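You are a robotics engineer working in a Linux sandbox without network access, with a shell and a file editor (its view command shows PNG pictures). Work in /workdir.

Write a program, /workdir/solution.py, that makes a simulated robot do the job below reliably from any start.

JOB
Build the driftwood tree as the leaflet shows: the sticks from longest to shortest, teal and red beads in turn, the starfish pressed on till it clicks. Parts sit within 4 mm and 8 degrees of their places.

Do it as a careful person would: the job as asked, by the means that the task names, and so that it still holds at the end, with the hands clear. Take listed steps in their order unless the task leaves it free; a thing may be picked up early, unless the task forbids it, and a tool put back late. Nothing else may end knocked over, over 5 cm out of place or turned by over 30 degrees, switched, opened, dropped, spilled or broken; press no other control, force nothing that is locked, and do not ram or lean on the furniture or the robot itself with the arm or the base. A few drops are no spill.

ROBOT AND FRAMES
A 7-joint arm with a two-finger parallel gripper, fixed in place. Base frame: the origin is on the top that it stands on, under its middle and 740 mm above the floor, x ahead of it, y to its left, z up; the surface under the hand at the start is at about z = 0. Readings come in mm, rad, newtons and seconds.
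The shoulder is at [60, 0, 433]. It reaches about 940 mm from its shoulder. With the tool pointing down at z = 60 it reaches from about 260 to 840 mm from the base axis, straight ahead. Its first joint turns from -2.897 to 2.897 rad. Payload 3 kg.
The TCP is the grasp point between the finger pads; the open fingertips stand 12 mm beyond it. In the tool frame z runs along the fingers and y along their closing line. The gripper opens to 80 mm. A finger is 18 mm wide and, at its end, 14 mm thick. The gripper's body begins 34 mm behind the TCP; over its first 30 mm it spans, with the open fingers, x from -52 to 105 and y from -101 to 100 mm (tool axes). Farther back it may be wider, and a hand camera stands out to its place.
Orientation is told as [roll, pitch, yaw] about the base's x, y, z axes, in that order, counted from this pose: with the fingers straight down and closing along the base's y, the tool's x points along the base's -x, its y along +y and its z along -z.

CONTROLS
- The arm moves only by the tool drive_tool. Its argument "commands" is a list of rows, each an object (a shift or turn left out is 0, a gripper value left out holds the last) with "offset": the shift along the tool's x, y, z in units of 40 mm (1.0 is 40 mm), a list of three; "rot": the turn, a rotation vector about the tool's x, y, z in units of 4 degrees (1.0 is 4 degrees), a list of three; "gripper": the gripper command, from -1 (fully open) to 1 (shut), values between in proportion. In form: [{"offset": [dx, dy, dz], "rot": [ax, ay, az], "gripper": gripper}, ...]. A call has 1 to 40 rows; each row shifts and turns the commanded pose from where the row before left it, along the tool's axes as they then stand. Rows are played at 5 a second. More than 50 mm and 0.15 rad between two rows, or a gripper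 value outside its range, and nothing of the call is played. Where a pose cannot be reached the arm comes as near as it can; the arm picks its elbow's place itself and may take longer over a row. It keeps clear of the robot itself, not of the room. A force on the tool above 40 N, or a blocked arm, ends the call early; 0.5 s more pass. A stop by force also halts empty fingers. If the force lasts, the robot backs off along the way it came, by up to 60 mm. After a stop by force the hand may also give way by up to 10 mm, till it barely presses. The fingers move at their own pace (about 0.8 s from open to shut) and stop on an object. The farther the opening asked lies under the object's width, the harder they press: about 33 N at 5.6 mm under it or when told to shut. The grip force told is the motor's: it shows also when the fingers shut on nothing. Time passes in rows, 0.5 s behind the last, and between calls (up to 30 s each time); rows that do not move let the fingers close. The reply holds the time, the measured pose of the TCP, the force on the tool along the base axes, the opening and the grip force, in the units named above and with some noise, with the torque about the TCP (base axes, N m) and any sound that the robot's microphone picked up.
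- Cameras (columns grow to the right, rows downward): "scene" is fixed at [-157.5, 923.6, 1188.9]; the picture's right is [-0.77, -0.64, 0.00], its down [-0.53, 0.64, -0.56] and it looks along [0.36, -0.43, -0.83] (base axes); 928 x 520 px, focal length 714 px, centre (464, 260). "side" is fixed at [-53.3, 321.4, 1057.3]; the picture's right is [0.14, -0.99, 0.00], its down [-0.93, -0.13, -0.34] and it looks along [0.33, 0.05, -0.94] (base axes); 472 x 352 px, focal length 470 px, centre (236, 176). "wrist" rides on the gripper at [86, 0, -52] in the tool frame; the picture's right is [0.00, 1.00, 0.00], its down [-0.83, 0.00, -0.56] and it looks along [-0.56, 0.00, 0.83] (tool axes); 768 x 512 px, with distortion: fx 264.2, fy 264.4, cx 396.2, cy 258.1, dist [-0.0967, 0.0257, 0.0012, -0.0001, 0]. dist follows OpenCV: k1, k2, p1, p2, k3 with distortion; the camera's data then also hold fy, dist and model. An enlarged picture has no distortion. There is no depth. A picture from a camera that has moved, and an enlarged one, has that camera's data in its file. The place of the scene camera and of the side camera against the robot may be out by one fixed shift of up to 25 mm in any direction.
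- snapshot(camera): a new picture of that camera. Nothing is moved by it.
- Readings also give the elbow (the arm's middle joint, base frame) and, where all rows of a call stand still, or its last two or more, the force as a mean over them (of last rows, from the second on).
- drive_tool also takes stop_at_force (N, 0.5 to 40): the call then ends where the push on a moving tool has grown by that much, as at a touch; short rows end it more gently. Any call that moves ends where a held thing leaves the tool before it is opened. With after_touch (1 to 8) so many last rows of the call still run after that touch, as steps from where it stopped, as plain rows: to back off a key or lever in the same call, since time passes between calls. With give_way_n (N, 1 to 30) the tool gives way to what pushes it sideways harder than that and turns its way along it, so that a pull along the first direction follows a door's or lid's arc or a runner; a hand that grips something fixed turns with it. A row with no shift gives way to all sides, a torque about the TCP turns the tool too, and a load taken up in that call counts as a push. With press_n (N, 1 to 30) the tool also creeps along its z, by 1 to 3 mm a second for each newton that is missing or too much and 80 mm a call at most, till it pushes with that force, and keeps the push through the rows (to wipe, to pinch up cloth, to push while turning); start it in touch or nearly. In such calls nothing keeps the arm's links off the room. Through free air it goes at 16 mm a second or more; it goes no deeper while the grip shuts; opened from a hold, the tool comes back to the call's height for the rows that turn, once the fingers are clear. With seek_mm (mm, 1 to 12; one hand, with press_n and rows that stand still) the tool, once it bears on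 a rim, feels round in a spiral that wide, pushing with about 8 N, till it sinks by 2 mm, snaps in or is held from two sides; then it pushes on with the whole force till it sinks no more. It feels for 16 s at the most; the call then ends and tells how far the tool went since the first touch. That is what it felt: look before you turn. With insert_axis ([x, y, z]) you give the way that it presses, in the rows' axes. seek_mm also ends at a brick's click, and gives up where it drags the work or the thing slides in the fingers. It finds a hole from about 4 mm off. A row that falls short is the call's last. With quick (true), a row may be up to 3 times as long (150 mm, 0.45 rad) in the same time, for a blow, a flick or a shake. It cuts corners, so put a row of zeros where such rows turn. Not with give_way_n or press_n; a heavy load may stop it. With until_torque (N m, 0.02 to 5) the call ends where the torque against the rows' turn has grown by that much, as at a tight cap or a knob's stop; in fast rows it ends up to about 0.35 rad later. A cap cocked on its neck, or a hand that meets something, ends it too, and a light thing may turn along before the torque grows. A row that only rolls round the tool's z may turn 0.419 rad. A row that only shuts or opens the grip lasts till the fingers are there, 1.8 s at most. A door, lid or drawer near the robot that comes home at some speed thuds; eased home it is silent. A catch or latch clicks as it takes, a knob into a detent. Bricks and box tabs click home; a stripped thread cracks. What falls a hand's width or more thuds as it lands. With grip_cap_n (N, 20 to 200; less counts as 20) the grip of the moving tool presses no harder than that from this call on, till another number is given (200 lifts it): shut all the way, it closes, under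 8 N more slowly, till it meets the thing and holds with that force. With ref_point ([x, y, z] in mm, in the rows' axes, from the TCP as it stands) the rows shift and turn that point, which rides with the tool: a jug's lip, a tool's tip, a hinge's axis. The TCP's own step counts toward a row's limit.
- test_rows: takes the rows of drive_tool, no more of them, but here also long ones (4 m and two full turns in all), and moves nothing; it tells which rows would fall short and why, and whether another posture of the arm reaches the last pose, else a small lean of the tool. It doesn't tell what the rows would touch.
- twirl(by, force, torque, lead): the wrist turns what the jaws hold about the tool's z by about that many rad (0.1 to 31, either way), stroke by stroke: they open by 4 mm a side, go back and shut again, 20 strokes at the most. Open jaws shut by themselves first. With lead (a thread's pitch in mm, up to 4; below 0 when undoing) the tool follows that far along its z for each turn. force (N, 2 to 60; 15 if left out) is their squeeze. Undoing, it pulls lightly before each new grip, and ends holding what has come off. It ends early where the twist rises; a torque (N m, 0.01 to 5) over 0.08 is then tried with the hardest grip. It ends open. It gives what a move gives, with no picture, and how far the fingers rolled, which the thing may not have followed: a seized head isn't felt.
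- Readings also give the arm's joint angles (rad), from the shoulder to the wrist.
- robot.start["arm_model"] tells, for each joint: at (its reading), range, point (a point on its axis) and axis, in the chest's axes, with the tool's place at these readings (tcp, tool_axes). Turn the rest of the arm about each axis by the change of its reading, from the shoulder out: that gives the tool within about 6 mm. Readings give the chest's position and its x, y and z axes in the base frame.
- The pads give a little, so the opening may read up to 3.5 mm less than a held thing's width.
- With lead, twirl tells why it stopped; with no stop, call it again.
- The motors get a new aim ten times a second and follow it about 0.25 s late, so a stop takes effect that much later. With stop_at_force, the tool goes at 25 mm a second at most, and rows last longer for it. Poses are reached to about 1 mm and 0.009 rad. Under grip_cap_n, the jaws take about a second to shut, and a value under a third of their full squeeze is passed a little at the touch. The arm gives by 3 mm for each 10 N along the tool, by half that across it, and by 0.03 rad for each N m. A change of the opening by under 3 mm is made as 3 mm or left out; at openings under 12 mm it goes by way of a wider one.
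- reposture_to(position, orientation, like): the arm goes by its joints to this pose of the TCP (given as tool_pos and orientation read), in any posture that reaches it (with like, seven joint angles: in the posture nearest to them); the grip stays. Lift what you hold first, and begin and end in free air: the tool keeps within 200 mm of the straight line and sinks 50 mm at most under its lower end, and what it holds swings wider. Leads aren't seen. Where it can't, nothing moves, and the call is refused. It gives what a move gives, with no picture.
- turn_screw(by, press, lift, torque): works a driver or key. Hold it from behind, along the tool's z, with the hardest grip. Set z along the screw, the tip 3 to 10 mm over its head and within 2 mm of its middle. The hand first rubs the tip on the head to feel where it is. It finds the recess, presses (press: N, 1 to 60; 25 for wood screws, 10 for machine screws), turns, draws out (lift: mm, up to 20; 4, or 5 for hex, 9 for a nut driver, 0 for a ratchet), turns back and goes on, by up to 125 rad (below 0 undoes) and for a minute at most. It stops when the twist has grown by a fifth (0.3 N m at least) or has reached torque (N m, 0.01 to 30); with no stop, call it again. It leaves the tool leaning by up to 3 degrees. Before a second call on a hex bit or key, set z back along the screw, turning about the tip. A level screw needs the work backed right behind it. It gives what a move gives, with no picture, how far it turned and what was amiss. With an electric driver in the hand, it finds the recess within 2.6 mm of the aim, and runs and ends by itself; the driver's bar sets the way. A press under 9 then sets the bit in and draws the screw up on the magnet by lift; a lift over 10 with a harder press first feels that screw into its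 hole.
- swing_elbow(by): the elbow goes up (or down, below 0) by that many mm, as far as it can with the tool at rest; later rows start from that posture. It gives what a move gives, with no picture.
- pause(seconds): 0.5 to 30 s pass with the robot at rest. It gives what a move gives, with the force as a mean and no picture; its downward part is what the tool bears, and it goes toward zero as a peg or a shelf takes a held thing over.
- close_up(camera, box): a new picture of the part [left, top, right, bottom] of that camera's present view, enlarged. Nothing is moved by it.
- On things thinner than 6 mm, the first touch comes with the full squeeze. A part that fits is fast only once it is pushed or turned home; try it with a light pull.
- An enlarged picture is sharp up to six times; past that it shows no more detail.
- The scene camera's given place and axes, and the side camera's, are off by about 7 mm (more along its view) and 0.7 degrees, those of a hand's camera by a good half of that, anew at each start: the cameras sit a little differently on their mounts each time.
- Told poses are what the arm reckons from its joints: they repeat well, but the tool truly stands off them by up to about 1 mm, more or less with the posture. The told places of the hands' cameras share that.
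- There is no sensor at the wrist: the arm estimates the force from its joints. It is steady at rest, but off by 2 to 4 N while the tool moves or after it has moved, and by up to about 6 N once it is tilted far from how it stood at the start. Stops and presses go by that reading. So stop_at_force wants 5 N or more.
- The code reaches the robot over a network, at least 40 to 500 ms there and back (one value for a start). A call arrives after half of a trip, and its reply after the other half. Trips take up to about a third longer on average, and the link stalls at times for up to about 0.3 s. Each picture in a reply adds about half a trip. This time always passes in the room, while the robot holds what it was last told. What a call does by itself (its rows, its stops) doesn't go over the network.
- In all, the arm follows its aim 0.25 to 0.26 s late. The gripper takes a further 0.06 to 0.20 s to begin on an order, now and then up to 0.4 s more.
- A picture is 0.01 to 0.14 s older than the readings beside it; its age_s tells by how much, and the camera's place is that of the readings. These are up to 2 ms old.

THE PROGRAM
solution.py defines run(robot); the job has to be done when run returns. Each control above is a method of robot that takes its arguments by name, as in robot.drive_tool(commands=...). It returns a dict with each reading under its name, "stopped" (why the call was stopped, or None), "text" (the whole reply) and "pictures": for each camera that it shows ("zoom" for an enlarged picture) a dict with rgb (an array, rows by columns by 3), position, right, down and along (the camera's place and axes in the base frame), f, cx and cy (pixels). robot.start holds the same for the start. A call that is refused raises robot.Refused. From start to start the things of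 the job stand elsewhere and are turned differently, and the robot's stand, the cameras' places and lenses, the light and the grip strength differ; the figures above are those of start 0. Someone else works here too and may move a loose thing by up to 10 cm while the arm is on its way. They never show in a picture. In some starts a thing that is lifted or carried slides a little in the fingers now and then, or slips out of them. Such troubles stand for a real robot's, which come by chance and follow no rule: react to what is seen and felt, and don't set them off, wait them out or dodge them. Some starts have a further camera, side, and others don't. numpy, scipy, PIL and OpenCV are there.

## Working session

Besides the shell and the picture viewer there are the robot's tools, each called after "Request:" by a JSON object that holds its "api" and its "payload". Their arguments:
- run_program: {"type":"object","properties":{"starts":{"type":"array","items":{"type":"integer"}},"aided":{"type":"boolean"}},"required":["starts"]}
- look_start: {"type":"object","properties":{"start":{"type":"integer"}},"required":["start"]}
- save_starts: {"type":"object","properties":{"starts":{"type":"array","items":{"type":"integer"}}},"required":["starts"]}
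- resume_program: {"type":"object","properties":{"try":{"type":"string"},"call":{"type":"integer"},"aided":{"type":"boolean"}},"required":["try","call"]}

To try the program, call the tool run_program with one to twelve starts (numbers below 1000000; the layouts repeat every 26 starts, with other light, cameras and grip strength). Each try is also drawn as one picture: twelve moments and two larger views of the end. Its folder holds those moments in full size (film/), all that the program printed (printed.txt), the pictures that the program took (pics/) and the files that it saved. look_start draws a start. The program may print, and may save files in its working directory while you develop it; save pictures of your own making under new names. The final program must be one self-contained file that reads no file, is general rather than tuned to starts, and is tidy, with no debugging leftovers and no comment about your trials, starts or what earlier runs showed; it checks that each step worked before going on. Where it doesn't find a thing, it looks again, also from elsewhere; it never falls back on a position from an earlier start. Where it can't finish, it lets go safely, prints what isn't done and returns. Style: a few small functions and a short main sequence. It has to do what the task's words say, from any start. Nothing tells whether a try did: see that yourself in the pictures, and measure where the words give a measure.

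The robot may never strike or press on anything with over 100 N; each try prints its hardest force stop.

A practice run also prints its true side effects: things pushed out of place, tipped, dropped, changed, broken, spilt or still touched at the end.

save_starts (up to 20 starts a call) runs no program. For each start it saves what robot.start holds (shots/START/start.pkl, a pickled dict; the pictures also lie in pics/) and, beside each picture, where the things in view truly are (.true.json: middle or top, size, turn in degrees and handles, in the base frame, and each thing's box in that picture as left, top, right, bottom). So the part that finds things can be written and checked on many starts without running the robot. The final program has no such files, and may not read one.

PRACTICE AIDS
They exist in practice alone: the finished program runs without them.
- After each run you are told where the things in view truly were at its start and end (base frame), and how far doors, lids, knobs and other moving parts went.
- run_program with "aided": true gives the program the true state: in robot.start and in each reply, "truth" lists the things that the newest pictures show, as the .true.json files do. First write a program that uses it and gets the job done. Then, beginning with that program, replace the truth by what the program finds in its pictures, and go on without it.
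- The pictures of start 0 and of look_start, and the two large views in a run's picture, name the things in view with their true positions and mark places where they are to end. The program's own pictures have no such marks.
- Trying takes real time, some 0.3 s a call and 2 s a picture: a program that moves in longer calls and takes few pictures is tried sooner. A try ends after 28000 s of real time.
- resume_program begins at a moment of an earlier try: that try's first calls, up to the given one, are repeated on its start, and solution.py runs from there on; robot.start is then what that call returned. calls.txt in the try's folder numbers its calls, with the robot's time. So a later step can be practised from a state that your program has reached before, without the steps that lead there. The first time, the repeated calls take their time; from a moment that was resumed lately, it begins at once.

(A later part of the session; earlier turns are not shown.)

```bash
cd /workdir && cat src/a_head.py src/b_view.py src/c_parts.py
```

```text
"""Builds the driftwood tree: trunk, sticks and beads in turn, starfish on top.

Lengths are in mm and angles in degrees, joint angles aside. A pose is a 4 x 4
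matrix in the base frame. A part's own frame lies at the lower mouth of its hole,
with z along the hole and x along a stick or across the starfish's plane.
"""
from collections import Counter
from copy import copy
from dataclasses import dataclass, field, replace
from functools import partial
from itertools import islice, product

import cv2
import numpy as np
from numpy.linalg import inv
from scipy import ndimage
from scipy.optimize import least_squares
from scipy.spatial.transform import Rotation

# The kit in the leaflet's order: FAN maps the sticks' lengths to their angles from above.
FAN = {258: 2, 228: 23, 198: -18, 168: 13, 138: -20, 108: 15, 78: -3}
BEADS = ("teal", "red") * 3 + ("teal",)
STEPS = [("trunk", 0), *(step for length, bead in zip(FAN, BEADS) for step in (("stick", length), (bead, 0))),
         ("star", 0)]
HEIGHT = {"stand": 35.0, "trunk": 28.0, "stick": 15.0, "teal": 13.2, "red": 13.2, "star": 68.0}
WIDTH = {"stand": 140.0, "trunk": 31.0, "stick": 28.0, "teal": 22.0, "red": 22.0, "star": 68.0}
TINT = {"stick": (-0.25, -0.28, 0.1), "trunk": (-0.14, -0.22, -0.11),
        "teal": (-0.83, -0.37, 0.02), "red": (0.48, -0.25, -0.03)}
BEAD = (8.4, 0), (10.6, 3.1), (11.35, 6.6), (10.6, 10.1), (8.4, 13.2)
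PROFILE = {"trunk": ((15.7, 0), (15.05, 28)), "teal": BEAD, "red": BEAD}
HOLE_RADIUS, ROD_RADIUS, ROD_TOP = 4.12, 3.0, 275.0

X, Y, Z = np.eye(3)
DOWN = np.diag([-1.0, 1.0, -1.0])
SHOULDER = np.array([60.0, 0.0])


class Trouble(Exception):
    """A step did not work."""


# ---------------------------------------------------------------- geometry

def turn(axis, degrees):
    return Rotation.from_euler(axis, degrees, degrees=True).as_matrix()


def spin(vector):
    return Rotation.from_rotvec(vector, degrees=True).as_matrix()


def facing(yaw, tilt):
    """A tool orientation; a positive tilt raises the camera's side of the hand."""
    return turn("z", yaw) @ DOWN @ turn("y", tilt)


def frame(position, rotation=np.eye(3)):
    return np.vstack([np.column_stack([rotation, position]), [0, 0, 0, 1]])


def carry(pose, points):
    return points @ np.swapaxes(pose[..., :3, :3], -1, -2) + pose[..., None, :3, 3]


def heading(degrees):
    return np.stack([np.cos(np.radians(degrees)), np.sin(np.radians(degrees))], -1)


def bearing(vector):
    return np.degrees(np.arctan2(vector[..., 1], vector[..., 0]))


def wrap(degrees, period=360):
    return (degrees + period / 2) % period - period / 2


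def at_height(xy, z):
    xy, z = np.broadcast_arrays(xy, np.asarray(z)[..., None])
    return np.concatenate([xy, z[..., :1]], -1)


def norm(vectors):
    return np.sqrt(np.einsum("...i,...i->...", vectors, vectors))


def unit(vectors):
    return vectors / norm(vectors)[..., None]


def square(middle, half, step):
    """A grid of points around the middle."""
    ticks = np.arange(-half, half + step / 2, step)
    return middle + np.stack(np.meshgrid(ticks, ticks, indexing="ij"), -1)


def along(corners, step):
    """Points on the line through the corners, at most a step apart."""
    corners = np.array(corners, float)
    legs = [np.linspace(a, b, int(norm(b - a) / step) + 1, False) for a, b in zip(corners, corners[1:])]
    return np.concatenate(legs + [corners[-1:]])


@dataclass(eq=False)
class Part:
    """A thing of the kit. lying: the starfish is on its face. toppled: another part is on its side."""
    kind: str
    xy: np.ndarray
    yaw: float = 0.0
    length: float = 0.0
    lying: bool = False
    toppled: bool = False
    failures: int = 0
    moves: int = 0

    def attitude(self):
        """Its pose against the spot of the table that it rests on."""
        if self.toppled:
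            return frame([0, HEIGHT[self.kind] / 2, WIDTH[self.kind] / 2 - 1], turn("x", 90))
        return frame(12.8 * self.lying * Z, turn("y", 99 * self.lying))

    def pose(self):
        return frame(at_height(self.xy, 0), turn("z", self.yaw)) @ self.attitude()

    def bulk(self):
        """The room that it takes: two ends, a radius around the line between them, and a height."""
        ahead, across, radius = heading(self.yaw), heading(self.yaw + 90), WIDTH[self.kind] / 2
        if self.lying:
            return self.xy + np.outer([32, 33], ahead), radius + 1, 26
        if self.kind == "star":
            return self.xy + np.outer([-21, 21], across), 13, HEIGHT["star"]
        ends = self.xy + np.outer([-1, 1], ahead) * max(self.length / 2 - 11, 0)
        return ends, radius, 2 * radius if self.toppled else HEIGHT[self.kind]


# ---------------------------------------------------------------- pictures

class View:
    """A wrist picture; mount is the camera's true pose against its told one."""
    LENS = frame([87, 0, -53], turn("y", -34.22) @ turn("z", 90))

    def __init__(self, picture, gap, mount):
        self.picture, self.gap = picture, gap
        self.told = frame(picture["position"], np.stack([picture[k] for k in ("right", "down", "along")], 1))
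        self.tool = self.told @ inv(self.LENS)
        self.axes, self.eye = (self.told @ mount)[:3, :3], (self.told @ mount)[:3, 3]
        self.rgb = picture["rgb"]

    def mounted(self, mount):
        return View(self.picture, self.gap, mount)

    def project(self, points):
        p, local = self.picture, (points - self.eye) @ self.axes
        x, y = np.clip(np.moveaxis(local[..., :2] / np.maximum(local[..., 2:], 1), -1, 0), -3, 3)
        k1, k2, p1, p2, k3 = p.get("dist", np.zeros(5))
        r = x * x + y * y
        x, y = x * k + 2 * p1 * x * y + p2 * (r + 2 * x * x), y * k + 2 * p2 * x * y + p1 * (r + 2 * y * y)
        return np.stack([x * p["f"] + p["cx"], y * p.get("fy", p["f"]) + p["cy"]], -1) - 0.5

    def colours(self, points):
        uv = self.project(points).astype(np.float32).reshape(-1, points.shape[-2], 2)
        colours = cv2.remap(np.float32(self.rgb), uv, None, cv2.INTER_LINEAR, borderMode=cv2.BORDER_REPLICATE)
        return colours.reshape(points.shape)

    def logs(self, points):
        return np.log(self.colours(points) + 6)

    def sees(self, points):
        """Whether the points lie in the picture and are not hidden by the hand."""
        uv = self.project(points)
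        seen = ((uv > 1) & (uv < np.array(self.rgb.shape[1::-1]) - 2)).all(-1)
        eye, rays = self.LENS[:3, 3], (points - self.eye) @ self.tool[:3, :3]
        for face in (10, 0, -10):
            hit = eye + rays * ((face - eye[0]) / np.minimum(rays[..., :1], -1e-3))
            out, z = np.abs(hit[..., 1]) - self.gap / 2, hit[..., 2]
            seen &= (z > -31) & ~((z < 16) & (out > -4) & (out < 20 + 0.7 * np.maximum(-z, 0)))
        return seen

    def onto(self, points, z):
        """Where the rays through the points meet the height z."""
        rays = points - self.eye
        return (self.eye + rays * ((z - self.eye[2]) / rays[..., 2])[..., None])[..., :2]


def tint(colours):
    """Red against green, green against blue, and a little of the brightness."""
    return colours @ np.float32([[1, 0, 0.1], [-1, 1, 0.1], [0, -1, 0.1]])


class Plan:
    """A view laid flat on the table, with each spot's tint against that of the wood."""
    STEP, LEVEL = 1.5, 14.0

    def __init__(self, view):
        self.view, self.reach = view, 1.25 * view.eye[2] + 60
        strips = np.array_split(at_height(self.grid(), self.LEVEL), 20)
        self.seen = np.concatenate([view.sees(strip) & (norm((strip - view.eye)[..., :2]) < self.reach) for strip in strips])
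        logs = np.concatenate([view.logs(strip) for strip in strips])
        self.light, tints = logs.mean(-1), cv2.GaussianBlur(tint(logs), (0, 0), 0.7)
        warmth = tints[..., :2].sum(-1)
        wood = np.median(tints[self.seen & (warmth > np.percentile(warmth[self.seen], 92) - 0.25)], 0)
        near = np.float32(self.seen & (norm((tints - wood)[..., :2]) < 0.2))[..., None]
        spread = cv2.blur(np.dstack([(tints - wood) * near, near]), (61, 61))
        tints -= wood + spread[..., :3] / (spread[..., 3:] + 0.02)
        self.tint, self.wood = np.float16(tints), self.seen & (norm(tints[..., :2]) < 0.19)

    def grid(self):
        return square(self.view.eye[:2], self.reach, self.STEP)

    def at(self, layer, xy):
        index = np.clip(np.rint((xy - self.view.eye[:2] + self.reach) / self.STEP).astype(int), 0, len(layer) - 1)
        return layer[index[..., 0], index[..., 1]]

    def behind(self, layer, points):
        """The layer's values where points in space appear."""
        return self.at(layer, self.view.onto(points, self.LEVEL))


# ---------------------------------------------------------------- finding the parts

def hollowness(light, step):
    """By how much each spot of a grid is darker than all of a ring around it."""
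    ring = np.rint(heading(np.arange(0, 360, 30)) * 6.8 / step).astype(int)
    return np.min([np.roll(light, shift, (0, 1)) for shift in ring], 0) - light


def dark_spots(plan):
    """The middles of all spots that are dark like a hole."""
    depth = hollowness(cv2.GaussianBlur(plan.light, (0, 0), 0.8), plan.STEP)
    peaks = (depth == ndimage.maximum_filter(depth, 9)) & (depth > 0.4) & plan.seen
    for xy in plan.grid()[peaks & (cv2.blur(np.float32(plan.wood), (41, 41)) > 0.2)]:
        patch = square(xy, 6, plan.STEP)
        weight = np.maximum(plan.at(depth, patch) - 0.4 * plan.at(depth, xy), 0)
        yield np.tensordot(weight, patch) / weight.sum()


def greyish(plan, xy):
    return (norm(plan.at(plan.tint, xy)[..., :2] - TINT["stick"][:2]) < 0.19) & plan.at(plan.seen, xy)


def stick_at(plan, xy):
    """Direction and length of the stick that has its hole here, or None."""
    yaws, out = np.arange(0, 360, 2), np.arange(9, 150, 1.5)
    ahead, across = heading(yaws)[:, None, None], heading(yaws + 90)[:, None, None]
    strips = xy + ahead * out[:, None, None] + across * np.array([-5, 0, 5])[:, None]
    share = ndimage.uniform_filter1d(greyish(plan, strips).mean(-1), 5, axis=1)
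    run = np.cumprod(share > 0.3, 1)
    both = (run * share).sum(1).reshape(2, -1)
    best = np.argmax(ndimage.gaussian_filter1d(both.min(0) + 0.3 * both.max(0), 1.5, mode="wrap"))
    ends = out[0] + 1.5 * run.sum(1)[[best, best + 90]]
    sides = xy + ahead[best] * np.linspace(-1, 1, 15)[:, None, None] * ends.min() + across[best] * [[-22], [22]]
    if ends.min() < 30 or plan.at(plan.wood, sides).mean() < 0.5:
        return None
    body = square(0, ends.min() - 6, plan.STEP).reshape(-1, 2)
    body = body[np.abs(body @ heading(yaws[best] + 90)) < 19]
    body = body[greyish(plan, xy + body)]
    beyond = xy + heading(yaws[[best, best + 90]]) * (ends + np.array([[7], [10], [13]]))[..., None]
    ends = ends[plan.at(plan.wood, beyond).all(0)]
    length = 2 * ends.mean() - 4 if len(ends) and np.ptp(ends) < 12 else 0
    return (bearing(np.linalg.eigh(np.cov(body.T))[1][:, 1]), length) if length < 280 else None


def parts_in(plan):
    """The trunk, beads and sticks that a picture shows; a length of 0 is not known."""
    ring, found = heading(np.arange(0, 360, 20)), []
    for xy in dark_spots(plan):
        tints = plan.at(plan.tint, xy + 7 * ring)
        misfit = {kind: np.median(norm(tints - TINT[kind])) / norm(np.array(TINT[kind])) for kind in TINT}
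        kind = min(misfit, key=misfit.get)
        if misfit[kind] > 0.5:
            continue
        if kind == "stick":
            shape = stick_at(plan, xy)
        else:
            shape = (0, 0) if plan.at(plan.wood, xy + (WIDTH[kind] / 2 + 10) * ring).mean() > 0.5 else None
        if shape:
            found.append(Part(kind, plan.view.onto(at_height(xy, plan.LEVEL), HEIGHT[kind]), *shape))
    return found


def patches_like(plan, part, free):
    """The part, toppled, at each patch of its colour and size that lies on free spots and has wood around it."""
    colour, grid = np.array(TINT[part.kind]), plan.grid()
    labels, _ = ndimage.label(ndimage.binary_opening(free & plan.seen & (norm(plan.tint - colour) < norm(colour) / 2)))
    for label, box in enumerate(ndimage.find_objects(labels), 1):
        middle, size, angle = cv2.minAreaRect(np.float32(grid[box][labels[box] == label]))
        corners = cv2.boxPoints((middle, np.add(size, 18), angle))[[0, 1, 2, 3, 0]]
        if (-4 < min(size) - HEIGHT[part.kind] < 14 and -0.2 < max(size) / (part.length or WIDTH[part.kind]) - 1 < 0.3
                and plan.at(plan.wood, along(corners, 4)).mean() > 0.62):
            yield replace(part, xy=np.array(middle), yaw=angle + 90 * (size[1] > size[0]), toppled=True)



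def relief(left, right):
    """Points above the table, from two views that lie side by side."""
    base, focal = right.eye - left.eye, 240
    ahead = left.axes[:, 2] - base * (left.axes[:, 2] @ base) / (base @ base)
    axes = np.stack([base, np.cross(ahead, base), ahead])
    v, u = np.mgrid[-270:270, -480:420] / focal
    rays = np.dstack([u, v, np.ones_like(u)]) @ unit(axes)
    images = [np.uint8(np.clip(view.logs(view.eye + 100 * rays) * 70 - 140, 0, 255)) for view in (left, right)]
    matcher = cv2.StereoSGBM_create(0, 64, 5, 600, 4800, 1, 63, 15, 120, 1, cv2.STEREO_SGBM_MODE_HH)
    shift = matcher.compute(*images) / 16
    points = left.eye + rays * (focal * norm(base) / np.maximum(shift, 1))[..., None]
    return points[(points[..., 2] > 45) & (points[..., 2] < 330) & left.sees(points) & right.sees(points)]
```

```bash
cd /workdir && cat src/d_fit.py src/e_table.py
```

```text
# ---------------------------------------------------------------- outlines, as rows of point and direction

def circle(radius, z=0.0, count=48):
    angles = np.linspace(0, 360, count, False)
    return np.stack([at_height(radius * heading(angles), z), at_height(heading(angles + 90), 0)], 1)


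def flanks(eye, spine, wide, thick):
    """The two visible edges of a limb whose sections have these half axes."""
    side = unit(np.cross(spine[-1] - spine[0], spine - eye))
    a, b = (wide * side).sum(1, keepdims=True), (thick * side).sum(1, keepdims=True)
    reach = (wide * a + thick * b) / np.hypot(a, b)
    return np.concatenate([np.stack([edge, unit(np.gradient(edge, axis=0))], 1)
                           for edge in (spine + reach, (spine - reach)[::-1])])


SKIN = {kind: np.concatenate([circle(*ring)[:, 0] for ring in rings]) for kind, rings in PROFILE.items()}


def silhouette(kind, eye):
    """The edge of a bead or of the trunk against its background."""
    ray, rays = HEIGHT[kind] / 2 * Z - eye, SKIN[kind] - eye
    side = unit(np.cross(ray, Z))
    ways = heading(np.arange(0, 360, 2.5)) @ (side, np.cross(unit(ray), side))
    outmost = (rays * (ray @ ray / (rays @ ray))[:, None] @ ways.T).max(0)
    reach = outmost / np.maximum(ways[::3] @ ways.T, 1e-3)
    return np.stack([eye + ray + reach.min(1)[:, None] * ways[::3], np.cross(unit(ray), ways[reach.argmin(1)])], 1)


def upright_outline(kind, eye):
    """The upper mouth of the hole, and of a round part also the silhouette."""
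    mouth = circle(HOLE_RADIUS, HEIGHT[kind])
    return np.concatenate([mouth, silhouette(kind, eye)]) if kind in PROFILE else mouth


def star_outline(eye):
    out, edges = np.linspace(16, 30, 6)[:, None], [circle(13, 0 if eye[2] < 0 else 1, 32)]
    for arm in at_height(heading(np.arange(0, 360, 72)), 0)[:, ::-1]:
        across = np.cross(X, arm)
        edges += [flanks(eye, 34 * Z + out * arm, (11.6 - 0.25 * out) * across, (7.3 - 0.16 * out) * X),
                  [(34 * Z + 33.5 * arm, unit(np.cross(arm, eye - 34 * Z)))]]
    edges.append(flanks(eye, np.outer([9, 12, 15], Z), 8.5 * X, 8.5 * Y))
    return np.concatenate([*edges, circle(3.4 if eye[2] < -20 else 13, 0, 24)])


def stick_outline(length, eye):
    out = np.linspace(-1, 1, 21)[:, None] * (1 - 10 / length)
    return flanks(eye, out * length / 2 * X + 7.5 * Z, (13.5 - 4 * out ** 2) * Y, 7.5 * Z)


def seen_outline(shape, pose, view):
    """Points of a shape at this pose, and the way across its edge as the view shows it."""
    outline = shape(carry(inv(pose), view.eye)[0])
    points, directions = carry(pose, outline[:, 0]), outline[:, 1] @ pose[:3, :3].T
    return points, unit(np.cross(directions, points - view.eye)), directions


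def edge_marks(view, shape, pose, reach):
    """The strongest edge within reach of each point of the outline, with a weight."""
    points, across, directions = seen_outline(shape, pose, view)
    steps = np.linspace(-reach - 1, reach + 1, 81)
    probes = points[:, None] + across[:, None] * steps[:, None]
    colours = np.mean([view.colours(probes + s * directions[:, None]) for s in np.linspace(-0.4, 0.4, 5)], 0)
    colours /= colours.mean((1, 2), keepdims=True) + 10
    slopes = norm(ndimage.gaussian_filter1d(colours, 2.5, axis=1, order=1)) / 0.02
    slopes = np.tanh(slopes) * (slopes == ndimage.maximum_filter1d(slopes, 7, axis=1)) * np.exp(-0.5 * (steps / reach) ** 2)
    return probes[np.arange(len(points)), slopes.argmax(1)], across, slopes.max(1) * view.sees(points)


def fit(views, shape, pose, slack, reaches):
    """Shifts and turns a shape onto the pictures' edges; also tells what share of it lies on one.

    slack is how far it may be off, along and about the base's axes.
    """
    def moved(change):
        shift, twist = np.split(change * slack, 2)
        return frame(pose[:3, 3] + shift, spin(twist) @ pose[:3, :3])

    def misses(change):
        return np.concatenate([((seen_outline(shape, moved(change), view)[0] - places) * across).sum(1)
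                               for view, (places, across, _) in zip(views, marks)])

    change = np.zeros(6)
    for reach in reaches:
        marks = [edge_marks(view, shape, moved(change), reach) for view in views]
        weight = np.concatenate([mark[2] for mark in marks])
        change = least_squares(lambda c: np.r_[misses(c) * weight * 4 / reach, 0.5 * c], change, loss="cauchy", ftol=1e-3).x
    return moved(change), np.mean((np.abs(misses(change)) < reaches[-1] / 3) * weight)


def hole_spot(view, kind, pose):
    """The pose, shifted within its plane to where the view looks most like the upper mouth of a hole."""
    grid = square(0, 21, 0.3)
    points = carry(pose, at_height(grid, HEIGHT[kind]))
    logs = cv2.GaussianBlur(view.logs(points), (0, 0), 1)
    rings = np.rint(np.multiply.outer(HOLE_RADIUS + np.array([-0.8, 0.8]), heading(np.arange(0, 360, 15))) / 0.3)
    inner, outer = (np.array([np.roll(logs, shift, (0, 1)) for shift in ring]) for ring in rings.astype(int))
    apart, uneven = (np.minimum(norm(ring - outer.mean(0)), 0.5).mean(0) for ring in (inner, outer))
    score = (apart - uneven) * (norm(grid) < 15) * view.sees(points)
    return pose @ frame(at_height(grid.reshape(-1, 2)[score.argmax()], 0))


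def hole_fit(view, kind, pose, slack):
    """The pose of a part, looked for near this pose by the upper mouth of its hole; or None."""
    top = frame(HEIGHT[kind] * Z)
    mouth = hole_spot(view, kind, pose) @ top
    leans = np.outer((0, -12, 12, -24, 24) if slack[3] else 0, view.tool[:3, 1] @ pose[:3, :3])
    starts = [frame(0.04 * (view.eye - mouth[:3, 3])) @ mouth, *(mouth @ frame(0 * Z, spin(lean)) for lean in leans)]
    starts = [(start @ inv(top), (1, 0.6, 0.4)) for start in starts] + [(pose, (2.5, 1.5, 1, 0.6, 0.4))]
    pose, share = max((fit([view], partial(upright_outline, kind), start, slack, reaches) for start, reaches in starts),
                      key=lambda pair: pair[1])
    return pose if share > 0.4 else None


def outline_fit(view, spot):
    """How well the starfish or a round part fits a view near this spot of the table, and the spot where it does."""
    shape = star_outline if spot.kind == "star" else partial(silhouette if spot.toppled else upright_outline, spot.kind)
    pose, share = fit([view], shape, spot.pose(), np.array([4, 4, 0.3, 3, 3, 6]), (4, 2, 1))
    place = pose @ inv(spot.attitude())
    return share, replace(spot, xy=place[:2, 3], yaw=bearing(place[:2, 0]))


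def stick_yaw(view, length, place):
    """The direction of the stick that lies on top at this place, by its two long edges."""
    def contrast(pose):
        points, across, _ = seen_outline(shape, pose, view)
        logs = view.logs(points + np.multiply.outer(range(-3, 4), across))
        return np.minimum(norm(logs[2:] - logs[:-2]).max(0), 0.2).mean()

    shape = partial(stick_outline, length)
    pose = max((frame(place, turn("z", yaw)) for yaw in range(0, 180, 2)), key=contrast)
    return bearing(fit([view], shape, pose, np.array([1, 1, 0, 0, 0, 8]), (4, 3))[0][:2, 0])


def stand_in(plan):
    """The stone as a pale disc with a round edge and wood around it, or None."""
    grey = np.float32(plan.seen & (norm(plan.tint - TINT["stick"]) < 0.2))[::2, ::2]
    eye, grid, found = plan.view.eye, plan.grid()[::2, ::2], []
    size = (eye[2] - plan.LEVEL) / (eye[2] - HEIGHT["stand"])
    radius = norm(square(0, 105 * size, 2 * plan.STEP)) / size
    disc, rim, ring = (np.float32(mask / mask.sum()) for mask in
                       (radius < 66, (radius > 70) & (radius < 76), (radius > 85) & (radius < 100)))
    wood = cv2.filter2D(np.float32(plan.wood[::2, ::2]), -1, ring)
    score = cv2.filter2D(grey, -1, disc - rim / 2) * (wood > 0.4) * (norm(grid - eye[:2]) < 0.8 * eye[2])
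    for spot in grid[(score == ndimage.maximum_filter(score, 21)) & (score > 0.5)]:
        pose = frame(at_height(plan.view.onto(at_height(spot, plan.LEVEL), HEIGHT["stand"]), 0))
        found.append(fit([plan.view], lambda eye: circle(69, 34, 72), pose, np.array([8, 8, 0, 0, 0, 0]), (8, 5, 3)))
    pose, share = max(found, key=lambda pair: pair[1], default=(None, 0))
    return Part("stand", pose[:2, 3]) if share > 0.33 else None


def rod_fit(views, xy, lowest):
    """Where the rod stands, by its flanks above the lowest height and its tip in views from two sides; or None."""
    def shaft(eye):
        return flanks(eye, np.outer(np.linspace(lowest - ROD_TOP, -4.5, 12), Z), ROD_RADIUS * X, ROD_RADIUS * Y)

    def tip(eye):
        z = np.linspace(-3, -0.7, 8)[:, None]
        return circle(1.15, 0, 16) if eye[2] > 25 else flanks(eye, z * Z, (1.15 - z / 2) * X, (1.15 - z / 2) * Y)

    shifts, score = at_height(square(0, 16, 0.5).reshape(-1, 2), 0), 1
    for view in views:
        points, across, _ = seen_outline(shaft, frame(at_height(xy, ROD_TOP)), view)
        inner, outer = (view.logs(points + side * across + shifts[:, None]) for side in (-0.5, 0.5))
        contrast = np.minimum(norm((inner - outer).reshape(len(shifts), 2, 4, 3, 3).mean(3)), 0.5).mean(2).min(1)
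        score = score * contrast * np.clip(0.1 + tint(inner - outer)[..., 1].mean(1), 0.02, 0.3)
    pose = frame(at_height(xy, ROD_TOP) + shifts[np.argmax(score)])
    pose, share = fit(views, shaft, pose, np.array([2, 2, 0, 0, 0, 0]), (0.8, 0.5))
    share += fit(views, tip, pose, np.array([0.5, 0.5, 1, 0, 0, 0]), (0.7, 0.4))[1]
    return pose[:2, 3] if share > (0.6 if norm(pose[:2, 3] - xy) < 2.5 else 1) else None


def brassiness(tints):
    return tints @ (-1, 1, 0) * (tints[..., 1] > -0.05)


def star_match(plan, star, shifts):
    """How well the starfish, moved by each of the shifts, explains a picture: pale pink arms, brass socket."""
    pose, shifts = star.pose(), at_height(shifts, 0)[:, None]
    points, across = (rows[32:97] for rows in seen_outline(star_outline, pose, plan.view)[:2])
    inner, outer = (plan.behind(plan.tint, points + side * across + shifts) for side in (-2, 2.5))
    warm = (norm(inner[..., :2] - (0, -0.06)) < 0.2) & (norm(outer[..., :2]) < 0.25)
    edges = np.clip((inner - outer) @ (1, -1, 2) / 0.2, -0.5, 1) * warm
    brass = brassiness(plan.behind(plan.tint, carry(pose, np.outer([2, 6, 10], Z)) + shifts))
    return edges.mean(1) + 0.15 * np.clip(brass.max(1) / 0.25, 0, 1)


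def star_in(plans, middle, half):
    """The starfish, looked for at the brassiest spots of an area, or None."""
    grid, found = square(middle, half, 3), []
    seen, wood, brass = (sum(plan.behind(layer(plan), at_height(grid, 8)) * 1.0 for plan in plans) for layer in (
        lambda p: p.seen, lambda p: p.wood, lambda p: p.seen * np.clip(brassiness(p.tint) - 0.1, 0, 0.3)))
    brass = cv2.GaussianBlur(brass / (seen + 1), (0, 0), 1.5) * (cv2.blur(wood / (seen + 0.1), (31, 31)) > 0.45)
    brass *= (norm(grid - SHOULDER) < 880) & (grid[..., 0] > -250)
    brass *= brass == ndimage.maximum_filter(brass, 11)
    shifts = square(0, 10, 2).reshape(-1, 2)
    for spot in grid.reshape(-1, 2)[np.argsort(-brass.ravel())[:14]]:
        near = sorted((p for p in plans if p.at(p.seen, spot)), key=lambda p: norm(p.view.eye[:2] - spot))[:5]
        for yaw, lying in product(range(0, 360, 10), (True, False)):
            if near and (lying or yaw < 180):
                star = Part("star", spot - 8 * lying * heading(yaw), yaw, lying=lying)
                scores = sum(star_match(plan, star, shifts) for plan in near) / (len(near) + 0.1)
                found.append((scores.max(), replace(star, xy=star.xy + shifts[scores.argmax()])))
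    score, star = max(found, key=lambda pair: pair[0], default=(0, None))
    return star if score > 0.4 else None


# ---------------------------------------------------------------- what is on the table

def true_mount(plans):
    """The camera mount with which all views agree on where the holes are."""
    sightings = [(plan.view, part) for plan in plans for part in parts_in(plan)]
    heights = np.array([HEIGHT[part.kind] for _, part in sightings])
    rays = np.array([(at_height(part.xy, HEIGHT[part.kind]) - view.eye) @ view.axes for view, part in sightings])
    told, kinds = np.array([view.told for view, _ in sightings]), np.array([part.kind for _, part in sightings])

    def places(error):
        cameras = told @ frame(error[:3], spin(error[3:]))
        eyes, ways = cameras[:, :3, 3], np.einsum("nij,nj->ni", cameras[:, :3, :3], rays)
        return eyes + ways * ((heights - eyes[:, 2]) / ways[:, 2])[:, None]

    error = np.zeros(6)
    for limit in (25, 6):
        a, b = np.nonzero(np.triu((norm(places(error)[:, None] - places(error)) < limit) & (kinds[:, None] == kinds), 1))
        error = least_squares(lambda e: np.r_[np.diff(places(e)[[a, b], :2], axis=0).ravel(), e * np.repeat([0.2, 2], 3)],
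                              error, loss="soft_l1").x
    return frame(error[:3], spin(error[3:]))


def agreed(sightings, within):
    """One part for each spot that was sighted, those sighted most often first."""
    groups = []
    while sightings:
        group = max(([b for b in sightings if b.kind == a.kind and norm(b.xy - a.xy) < within] for a in sightings), key=len)
        sightings = [part for part in sightings if part not in group]
        groups.append(group)
    return [Part(group[0].kind, np.median([part.xy for part in group], 0),
                 bearing(sum(heading(2 * part.yaw) for part in group)) / 2,
                 np.median([part.length for part in group if part.length] or 0)) for group in groups]


def grown(heights, cells):
    return cv2.dilate(heights, cv2.getStructuringElement(cv2.MORPH_ELLIPSE, (2 * cells + 1,) * 2))


class Table:
    """The loose parts, the tree so far, and the heights of everything else."""
    CELL, MARGINS, OFF_TABLE = 2.0, (1, 3, 6), 0.1
    GRID = np.stack(np.meshgrid(np.arange(-400, 1020, CELL), np.arange(-1020, 1020, CELL), indexing="ij"), -1)
    PLATE = (np.abs(GRID - (-31, 50)) < (181, 182)).all(-1)

    def __init__(self):
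        self.parts, self.tree, self.stand, self.direction, self.clicked = [], [], None, 0.0, False
        self.clutter, self.proven = None, np.zeros(self.PLATE.shape, np.uint8)

    def cells(self, xy):
        index = np.clip(np.rint((xy - self.GRID[0, 0]) / self.CELL).astype(int), 0, np.array(self.PLATE.shape) - 1)
        return index[..., 0], index[..., 1]

    def drawn(self, bulks):
        heights = np.zeros(self.PLATE.shape, np.float32)
        for ends, radius, height in sorted(bulks, key=lambda bulk: bulk[2]):
            a, b = np.stack(self.cells(ends)[::-1], 1).tolist()
            cv2.line(heights, a, b, float(height), round(2 * radius / self.CELL))
        return heights

    def tops(self):
        """The heights of the stone and of each part on the rod."""
        return np.cumsum([HEIGHT["stand"]] + [HEIGHT[part.kind] for part in self.tree])

    def missing(self):
        """The steps to come for which no part is known."""
        return Counter(STEPS[len(self.tree):]) - Counter((part.kind, part.length) for part in self.parts)

    def next_part(self):
        """The loose part to use next: of its kind the nearest to the tree, unless it gave trouble."""
        fitting = [part for part in self.parts if (part.kind, part.length) == STEPS[len(self.tree)]]
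        return min(fitting, key=lambda part: norm(part.xy - self.stand.xy) + 1000 * part.failures, default=None)

    def neighbours(self, part):
        """The loose parts that lie right beside a part, the nearest first."""
        def gap(other):
            (ends, radius, _), (other_ends, other_radius, _) = part.bulk(), other.bulk()
            return norm(along(ends, 5)[:, None] - along(other_ends, 5)).min() - radius - other_radius
        return sorted((other for other in self.parts if other is not part and gap(other) < 35), key=gap)

    def stack(self, part, yaw):
        self.parts = [other for other in self.parts if other is not part]
        self.tree = [*self.tree, replace(part, yaw=yaw, lying=False)]

    def loose(self, plan, parts):
        """Those of the parts that a picture shows away from the tree."""
        rod = plan.view.onto(at_height(self.stand.xy, np.arange(35, ROD_TOP, 5)), plan.LEVEL)
        return [part for part in parts if norm(rod - part.xy).min() > 25]

    def toppled_in(self, plans, part):
        """The part on its side, where the pictures show something like it that is nothing else; or None."""
        taken = self.drawn([other.bulk() for other in (self.stand, *self.parts) if other is not part])
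        free = (grown(taken + self.PLATE, 2) == 0) & (self.clutter < 45)
        found = [patch for plan in plans
                 for patch in self.loose(plan, patches_like(plan, part, free[self.cells(plan.grid())]))]
        return min(found, key=lambda patch: norm(patch.xy - part.xy), default=None)

    def take_stock(self, plans, points):
        """Finds the stand and the parts that are still to go on; tells whether all are there."""
        stands = agreed([stand for stand in map(stand_in, plans) if stand], 15)
        stands = [stand for stand in stands if not self.stand or norm(stand.xy - self.stand.xy) < 140]
        if stands and not (self.stand and norm(stands[0].xy - self.stand.xy) < 25):
            self.stand = stands[0]
        if not self.stand:
            return False
        known, self.parts = self.parts, []
        found = agreed([part for plan in plans for part in self.loose(plan, parts_in(plan))], 10)
        found += filter(None, [star_in(plans, SHOULDER, 880)])
        found = [part for part in found if not self.tree or self.clutter[self.cells(part.xy)] < 45]
        for kind, length in STEPS[len(self.tree):]:
            fitting = [part for part in found if part.kind == kind and abs(part.length - length) < 15]
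            if fitting:
                found.remove(fitting[0])
                old = next((old for old in known if norm(old.xy - fitting[0].xy) < 15), fitting[0])
                self.parts.append(replace(fitting[0], length=length, failures=old.failures, moves=old.moves))
        for part in sorted(known, key=lambda part: -part.failures):
            if part.kind != "star" and (part.kind, part.length) in self.missing():
                self.parts += filter(None, [self.toppled_in(plans, replace(part, failures=1))])
        corners = np.stack(self.cells(np.array([part.xy for part in [self.stand, *self.parts]]))[::-1], 1)
        cv2.fillConvexPoly(self.proven, cv2.convexHull(np.int32(corners)), 1)
        self.map_clutter(plans, points)
        return not self.missing()

    def map_clutter(self, plans, points):
        """Whatever is neither bare wood nor of the kit is in the way, as high as its relief."""
        bare = np.any([plan.behind(plan.wood, at_height(self.GRID, 8)) for plan in plans], 0)
        heights = np.float32(np.select([bare, ndimage.binary_fill_holes(bare)], [0, 40], self.OFF_TABLE))
        kit = [self.stand, *self.parts, *(replace(part, xy=self.stand.xy) for part in self.tree)]
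        kit = grown(self.drawn([part.bulk() for part in kit]) + self.PLATE, 11) > 0
        points = points[sum(plan.behind(plan.wood | plan.seen & kit[self.cells(plan.grid())], points) for plan in plans) < 2]
        np.maximum.at(heights, self.cells(points[:, :2]), points[:, 2])
        heights[kit] = 0
        heights = cv2.morphologyEx(cv2.medianBlur(heights, 3), cv2.MORPH_CLOSE, np.ones((5, 5)))
        labels, count = ndimage.label(heights > 60)
        for label in np.nonzero(ndimage.sum_labels(heights > 140, labels, range(count + 1)) > 500)[0]:
            self.add_board(heights, points[labels[self.cells(points[:, :2])] == label][::5])
        self.clutter = grown(heights, 2)

    def add_board(self, heights, points):
        """Puts a smooth ramp in place of the points, if they lie on a leaning leaflet."""
        xy1, z = at_height(points[:, :2], 1), points[:, 2]
        plane = least_squares(lambda c: xy1 @ c - z, np.linalg.lstsq(xy1, z, None)[0], loss="cauchy", f_scale=5)
        if np.median(np.abs(plane.fun)) < 12 and 1 < norm(plane.x[:2]) < 3:
            across, top = heading(bearing(plane.x) + 90), np.percentile(z[np.abs(plane.fun) < 12], 99) + 12
            ramp, wide = at_height(self.GRID, 1) @ plane.x, self.GRID @ across
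            left, right = np.percentile(points[np.abs(plane.fun) < 12, :2] @ across, (0.2, 99.8)) + (-3, 3)
            board = (wide > left) & (wide < right) & (ramp > -50) & (ramp < top + 10)
            heights[board] = np.clip(ramp[board], 0, top)

    def follow_stand(self, plan):
        stand = stand_in(plan)
        if stand and norm(stand.xy - self.stand.xy) < 140:
            self.stand = stand

    def refresh(self, plan):
        """Takes over what a new picture shows, also of things that were moved; gives the parts that it shows."""
        seen = self.loose(plan, parts_in(plan))
        missed = [old for old in self.parts if all(norm(old.xy - new.xy) > 8 for new in seen)]
        for new in seen:
            same = [old for old in self.parts if old.kind == new.kind and norm(old.xy - new.xy) <= 8]
            moved = [old for old in missed if old.kind == new.kind and abs(old.length - new.length) < 15]
            old = min(same or moved, key=lambda part: norm(part.xy - new.xy), default=None)
            if old and norm(old.xy - new.xy) < 140 and (new.length or not old.length):
                old.xy, old.yaw, old.toppled = new.xy, new.yaw, False
                missed = [part for part in missed if part is not old]
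        if plan.behind(plan.wood, at_height(self.stand.xy + 55 * heading(np.arange(0, 360, 5)), 35)).mean() > 0.12:
            self.follow_stand(plan)
        return [part for part in self.parts if part not in missed]

    def room(self, part):
        """How good each cell is for laying the part down: far from the rest, surely on the table, within reach."""
        taken = self.clutter + self.PLATE + self.drawn([other.bulk() for other in self.parts if other is not part])
        room, outside = (ndimage.distance_transform_edt(cells == 0) * self.CELL for cells in (taken, self.proven))
        room = np.minimum(np.minimum(room, norm(self.GRID - self.stand.xy) - 130), 110)
        return room - outside / 2 - np.abs(norm(self.GRID - SHOULDER) - 450) / 6 - 1000 * (room < 30)

    def crowding(self, held, threading=False):
        """A function that rates sets of points: 0 well clear, 1 near something, 2 very near, 3 touching."""
        axis = np.array([self.stand.xy] * 2)
        rod = [(axis, 6, ROD_TOP)] * (not threading)
        ground = self.drawn([part.bulk() for part in self.parts + [self.stand] if part is not held] + rod)
        own = (grown(self.drawn([held.bulk()]), 2) > 0) & (self.clutter < 45)
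        ground = np.maximum(ground, self.clutter * ~own)
        ground[norm(self.GRID - SHOULDER) < 90] = 230
        ground[norm(self.GRID) < 105] = 500
        above = self.drawn([(*replace(part, xy=self.stand.xy).bulk()[:2], top - 12 * threading)
                            for part, top in zip(self.tree, self.tops()[1:])])
        above[self.PLATE] = np.maximum(above[self.PLATE], 112)
        maps = [[grown(heights + (heights > 0) * np.float32(cells + 1), cells) for heights in (ground, above)]
                for cells in self.MARGINS]

        def rate(points):
            cells, z = self.cells(points[..., :2]), points[..., 2] + 0.5
            return sum(((z < low[cells]) | ((z > 53) & (z < high[cells]))).any(-1) * 1 for low, high in maps)
        return rate
```

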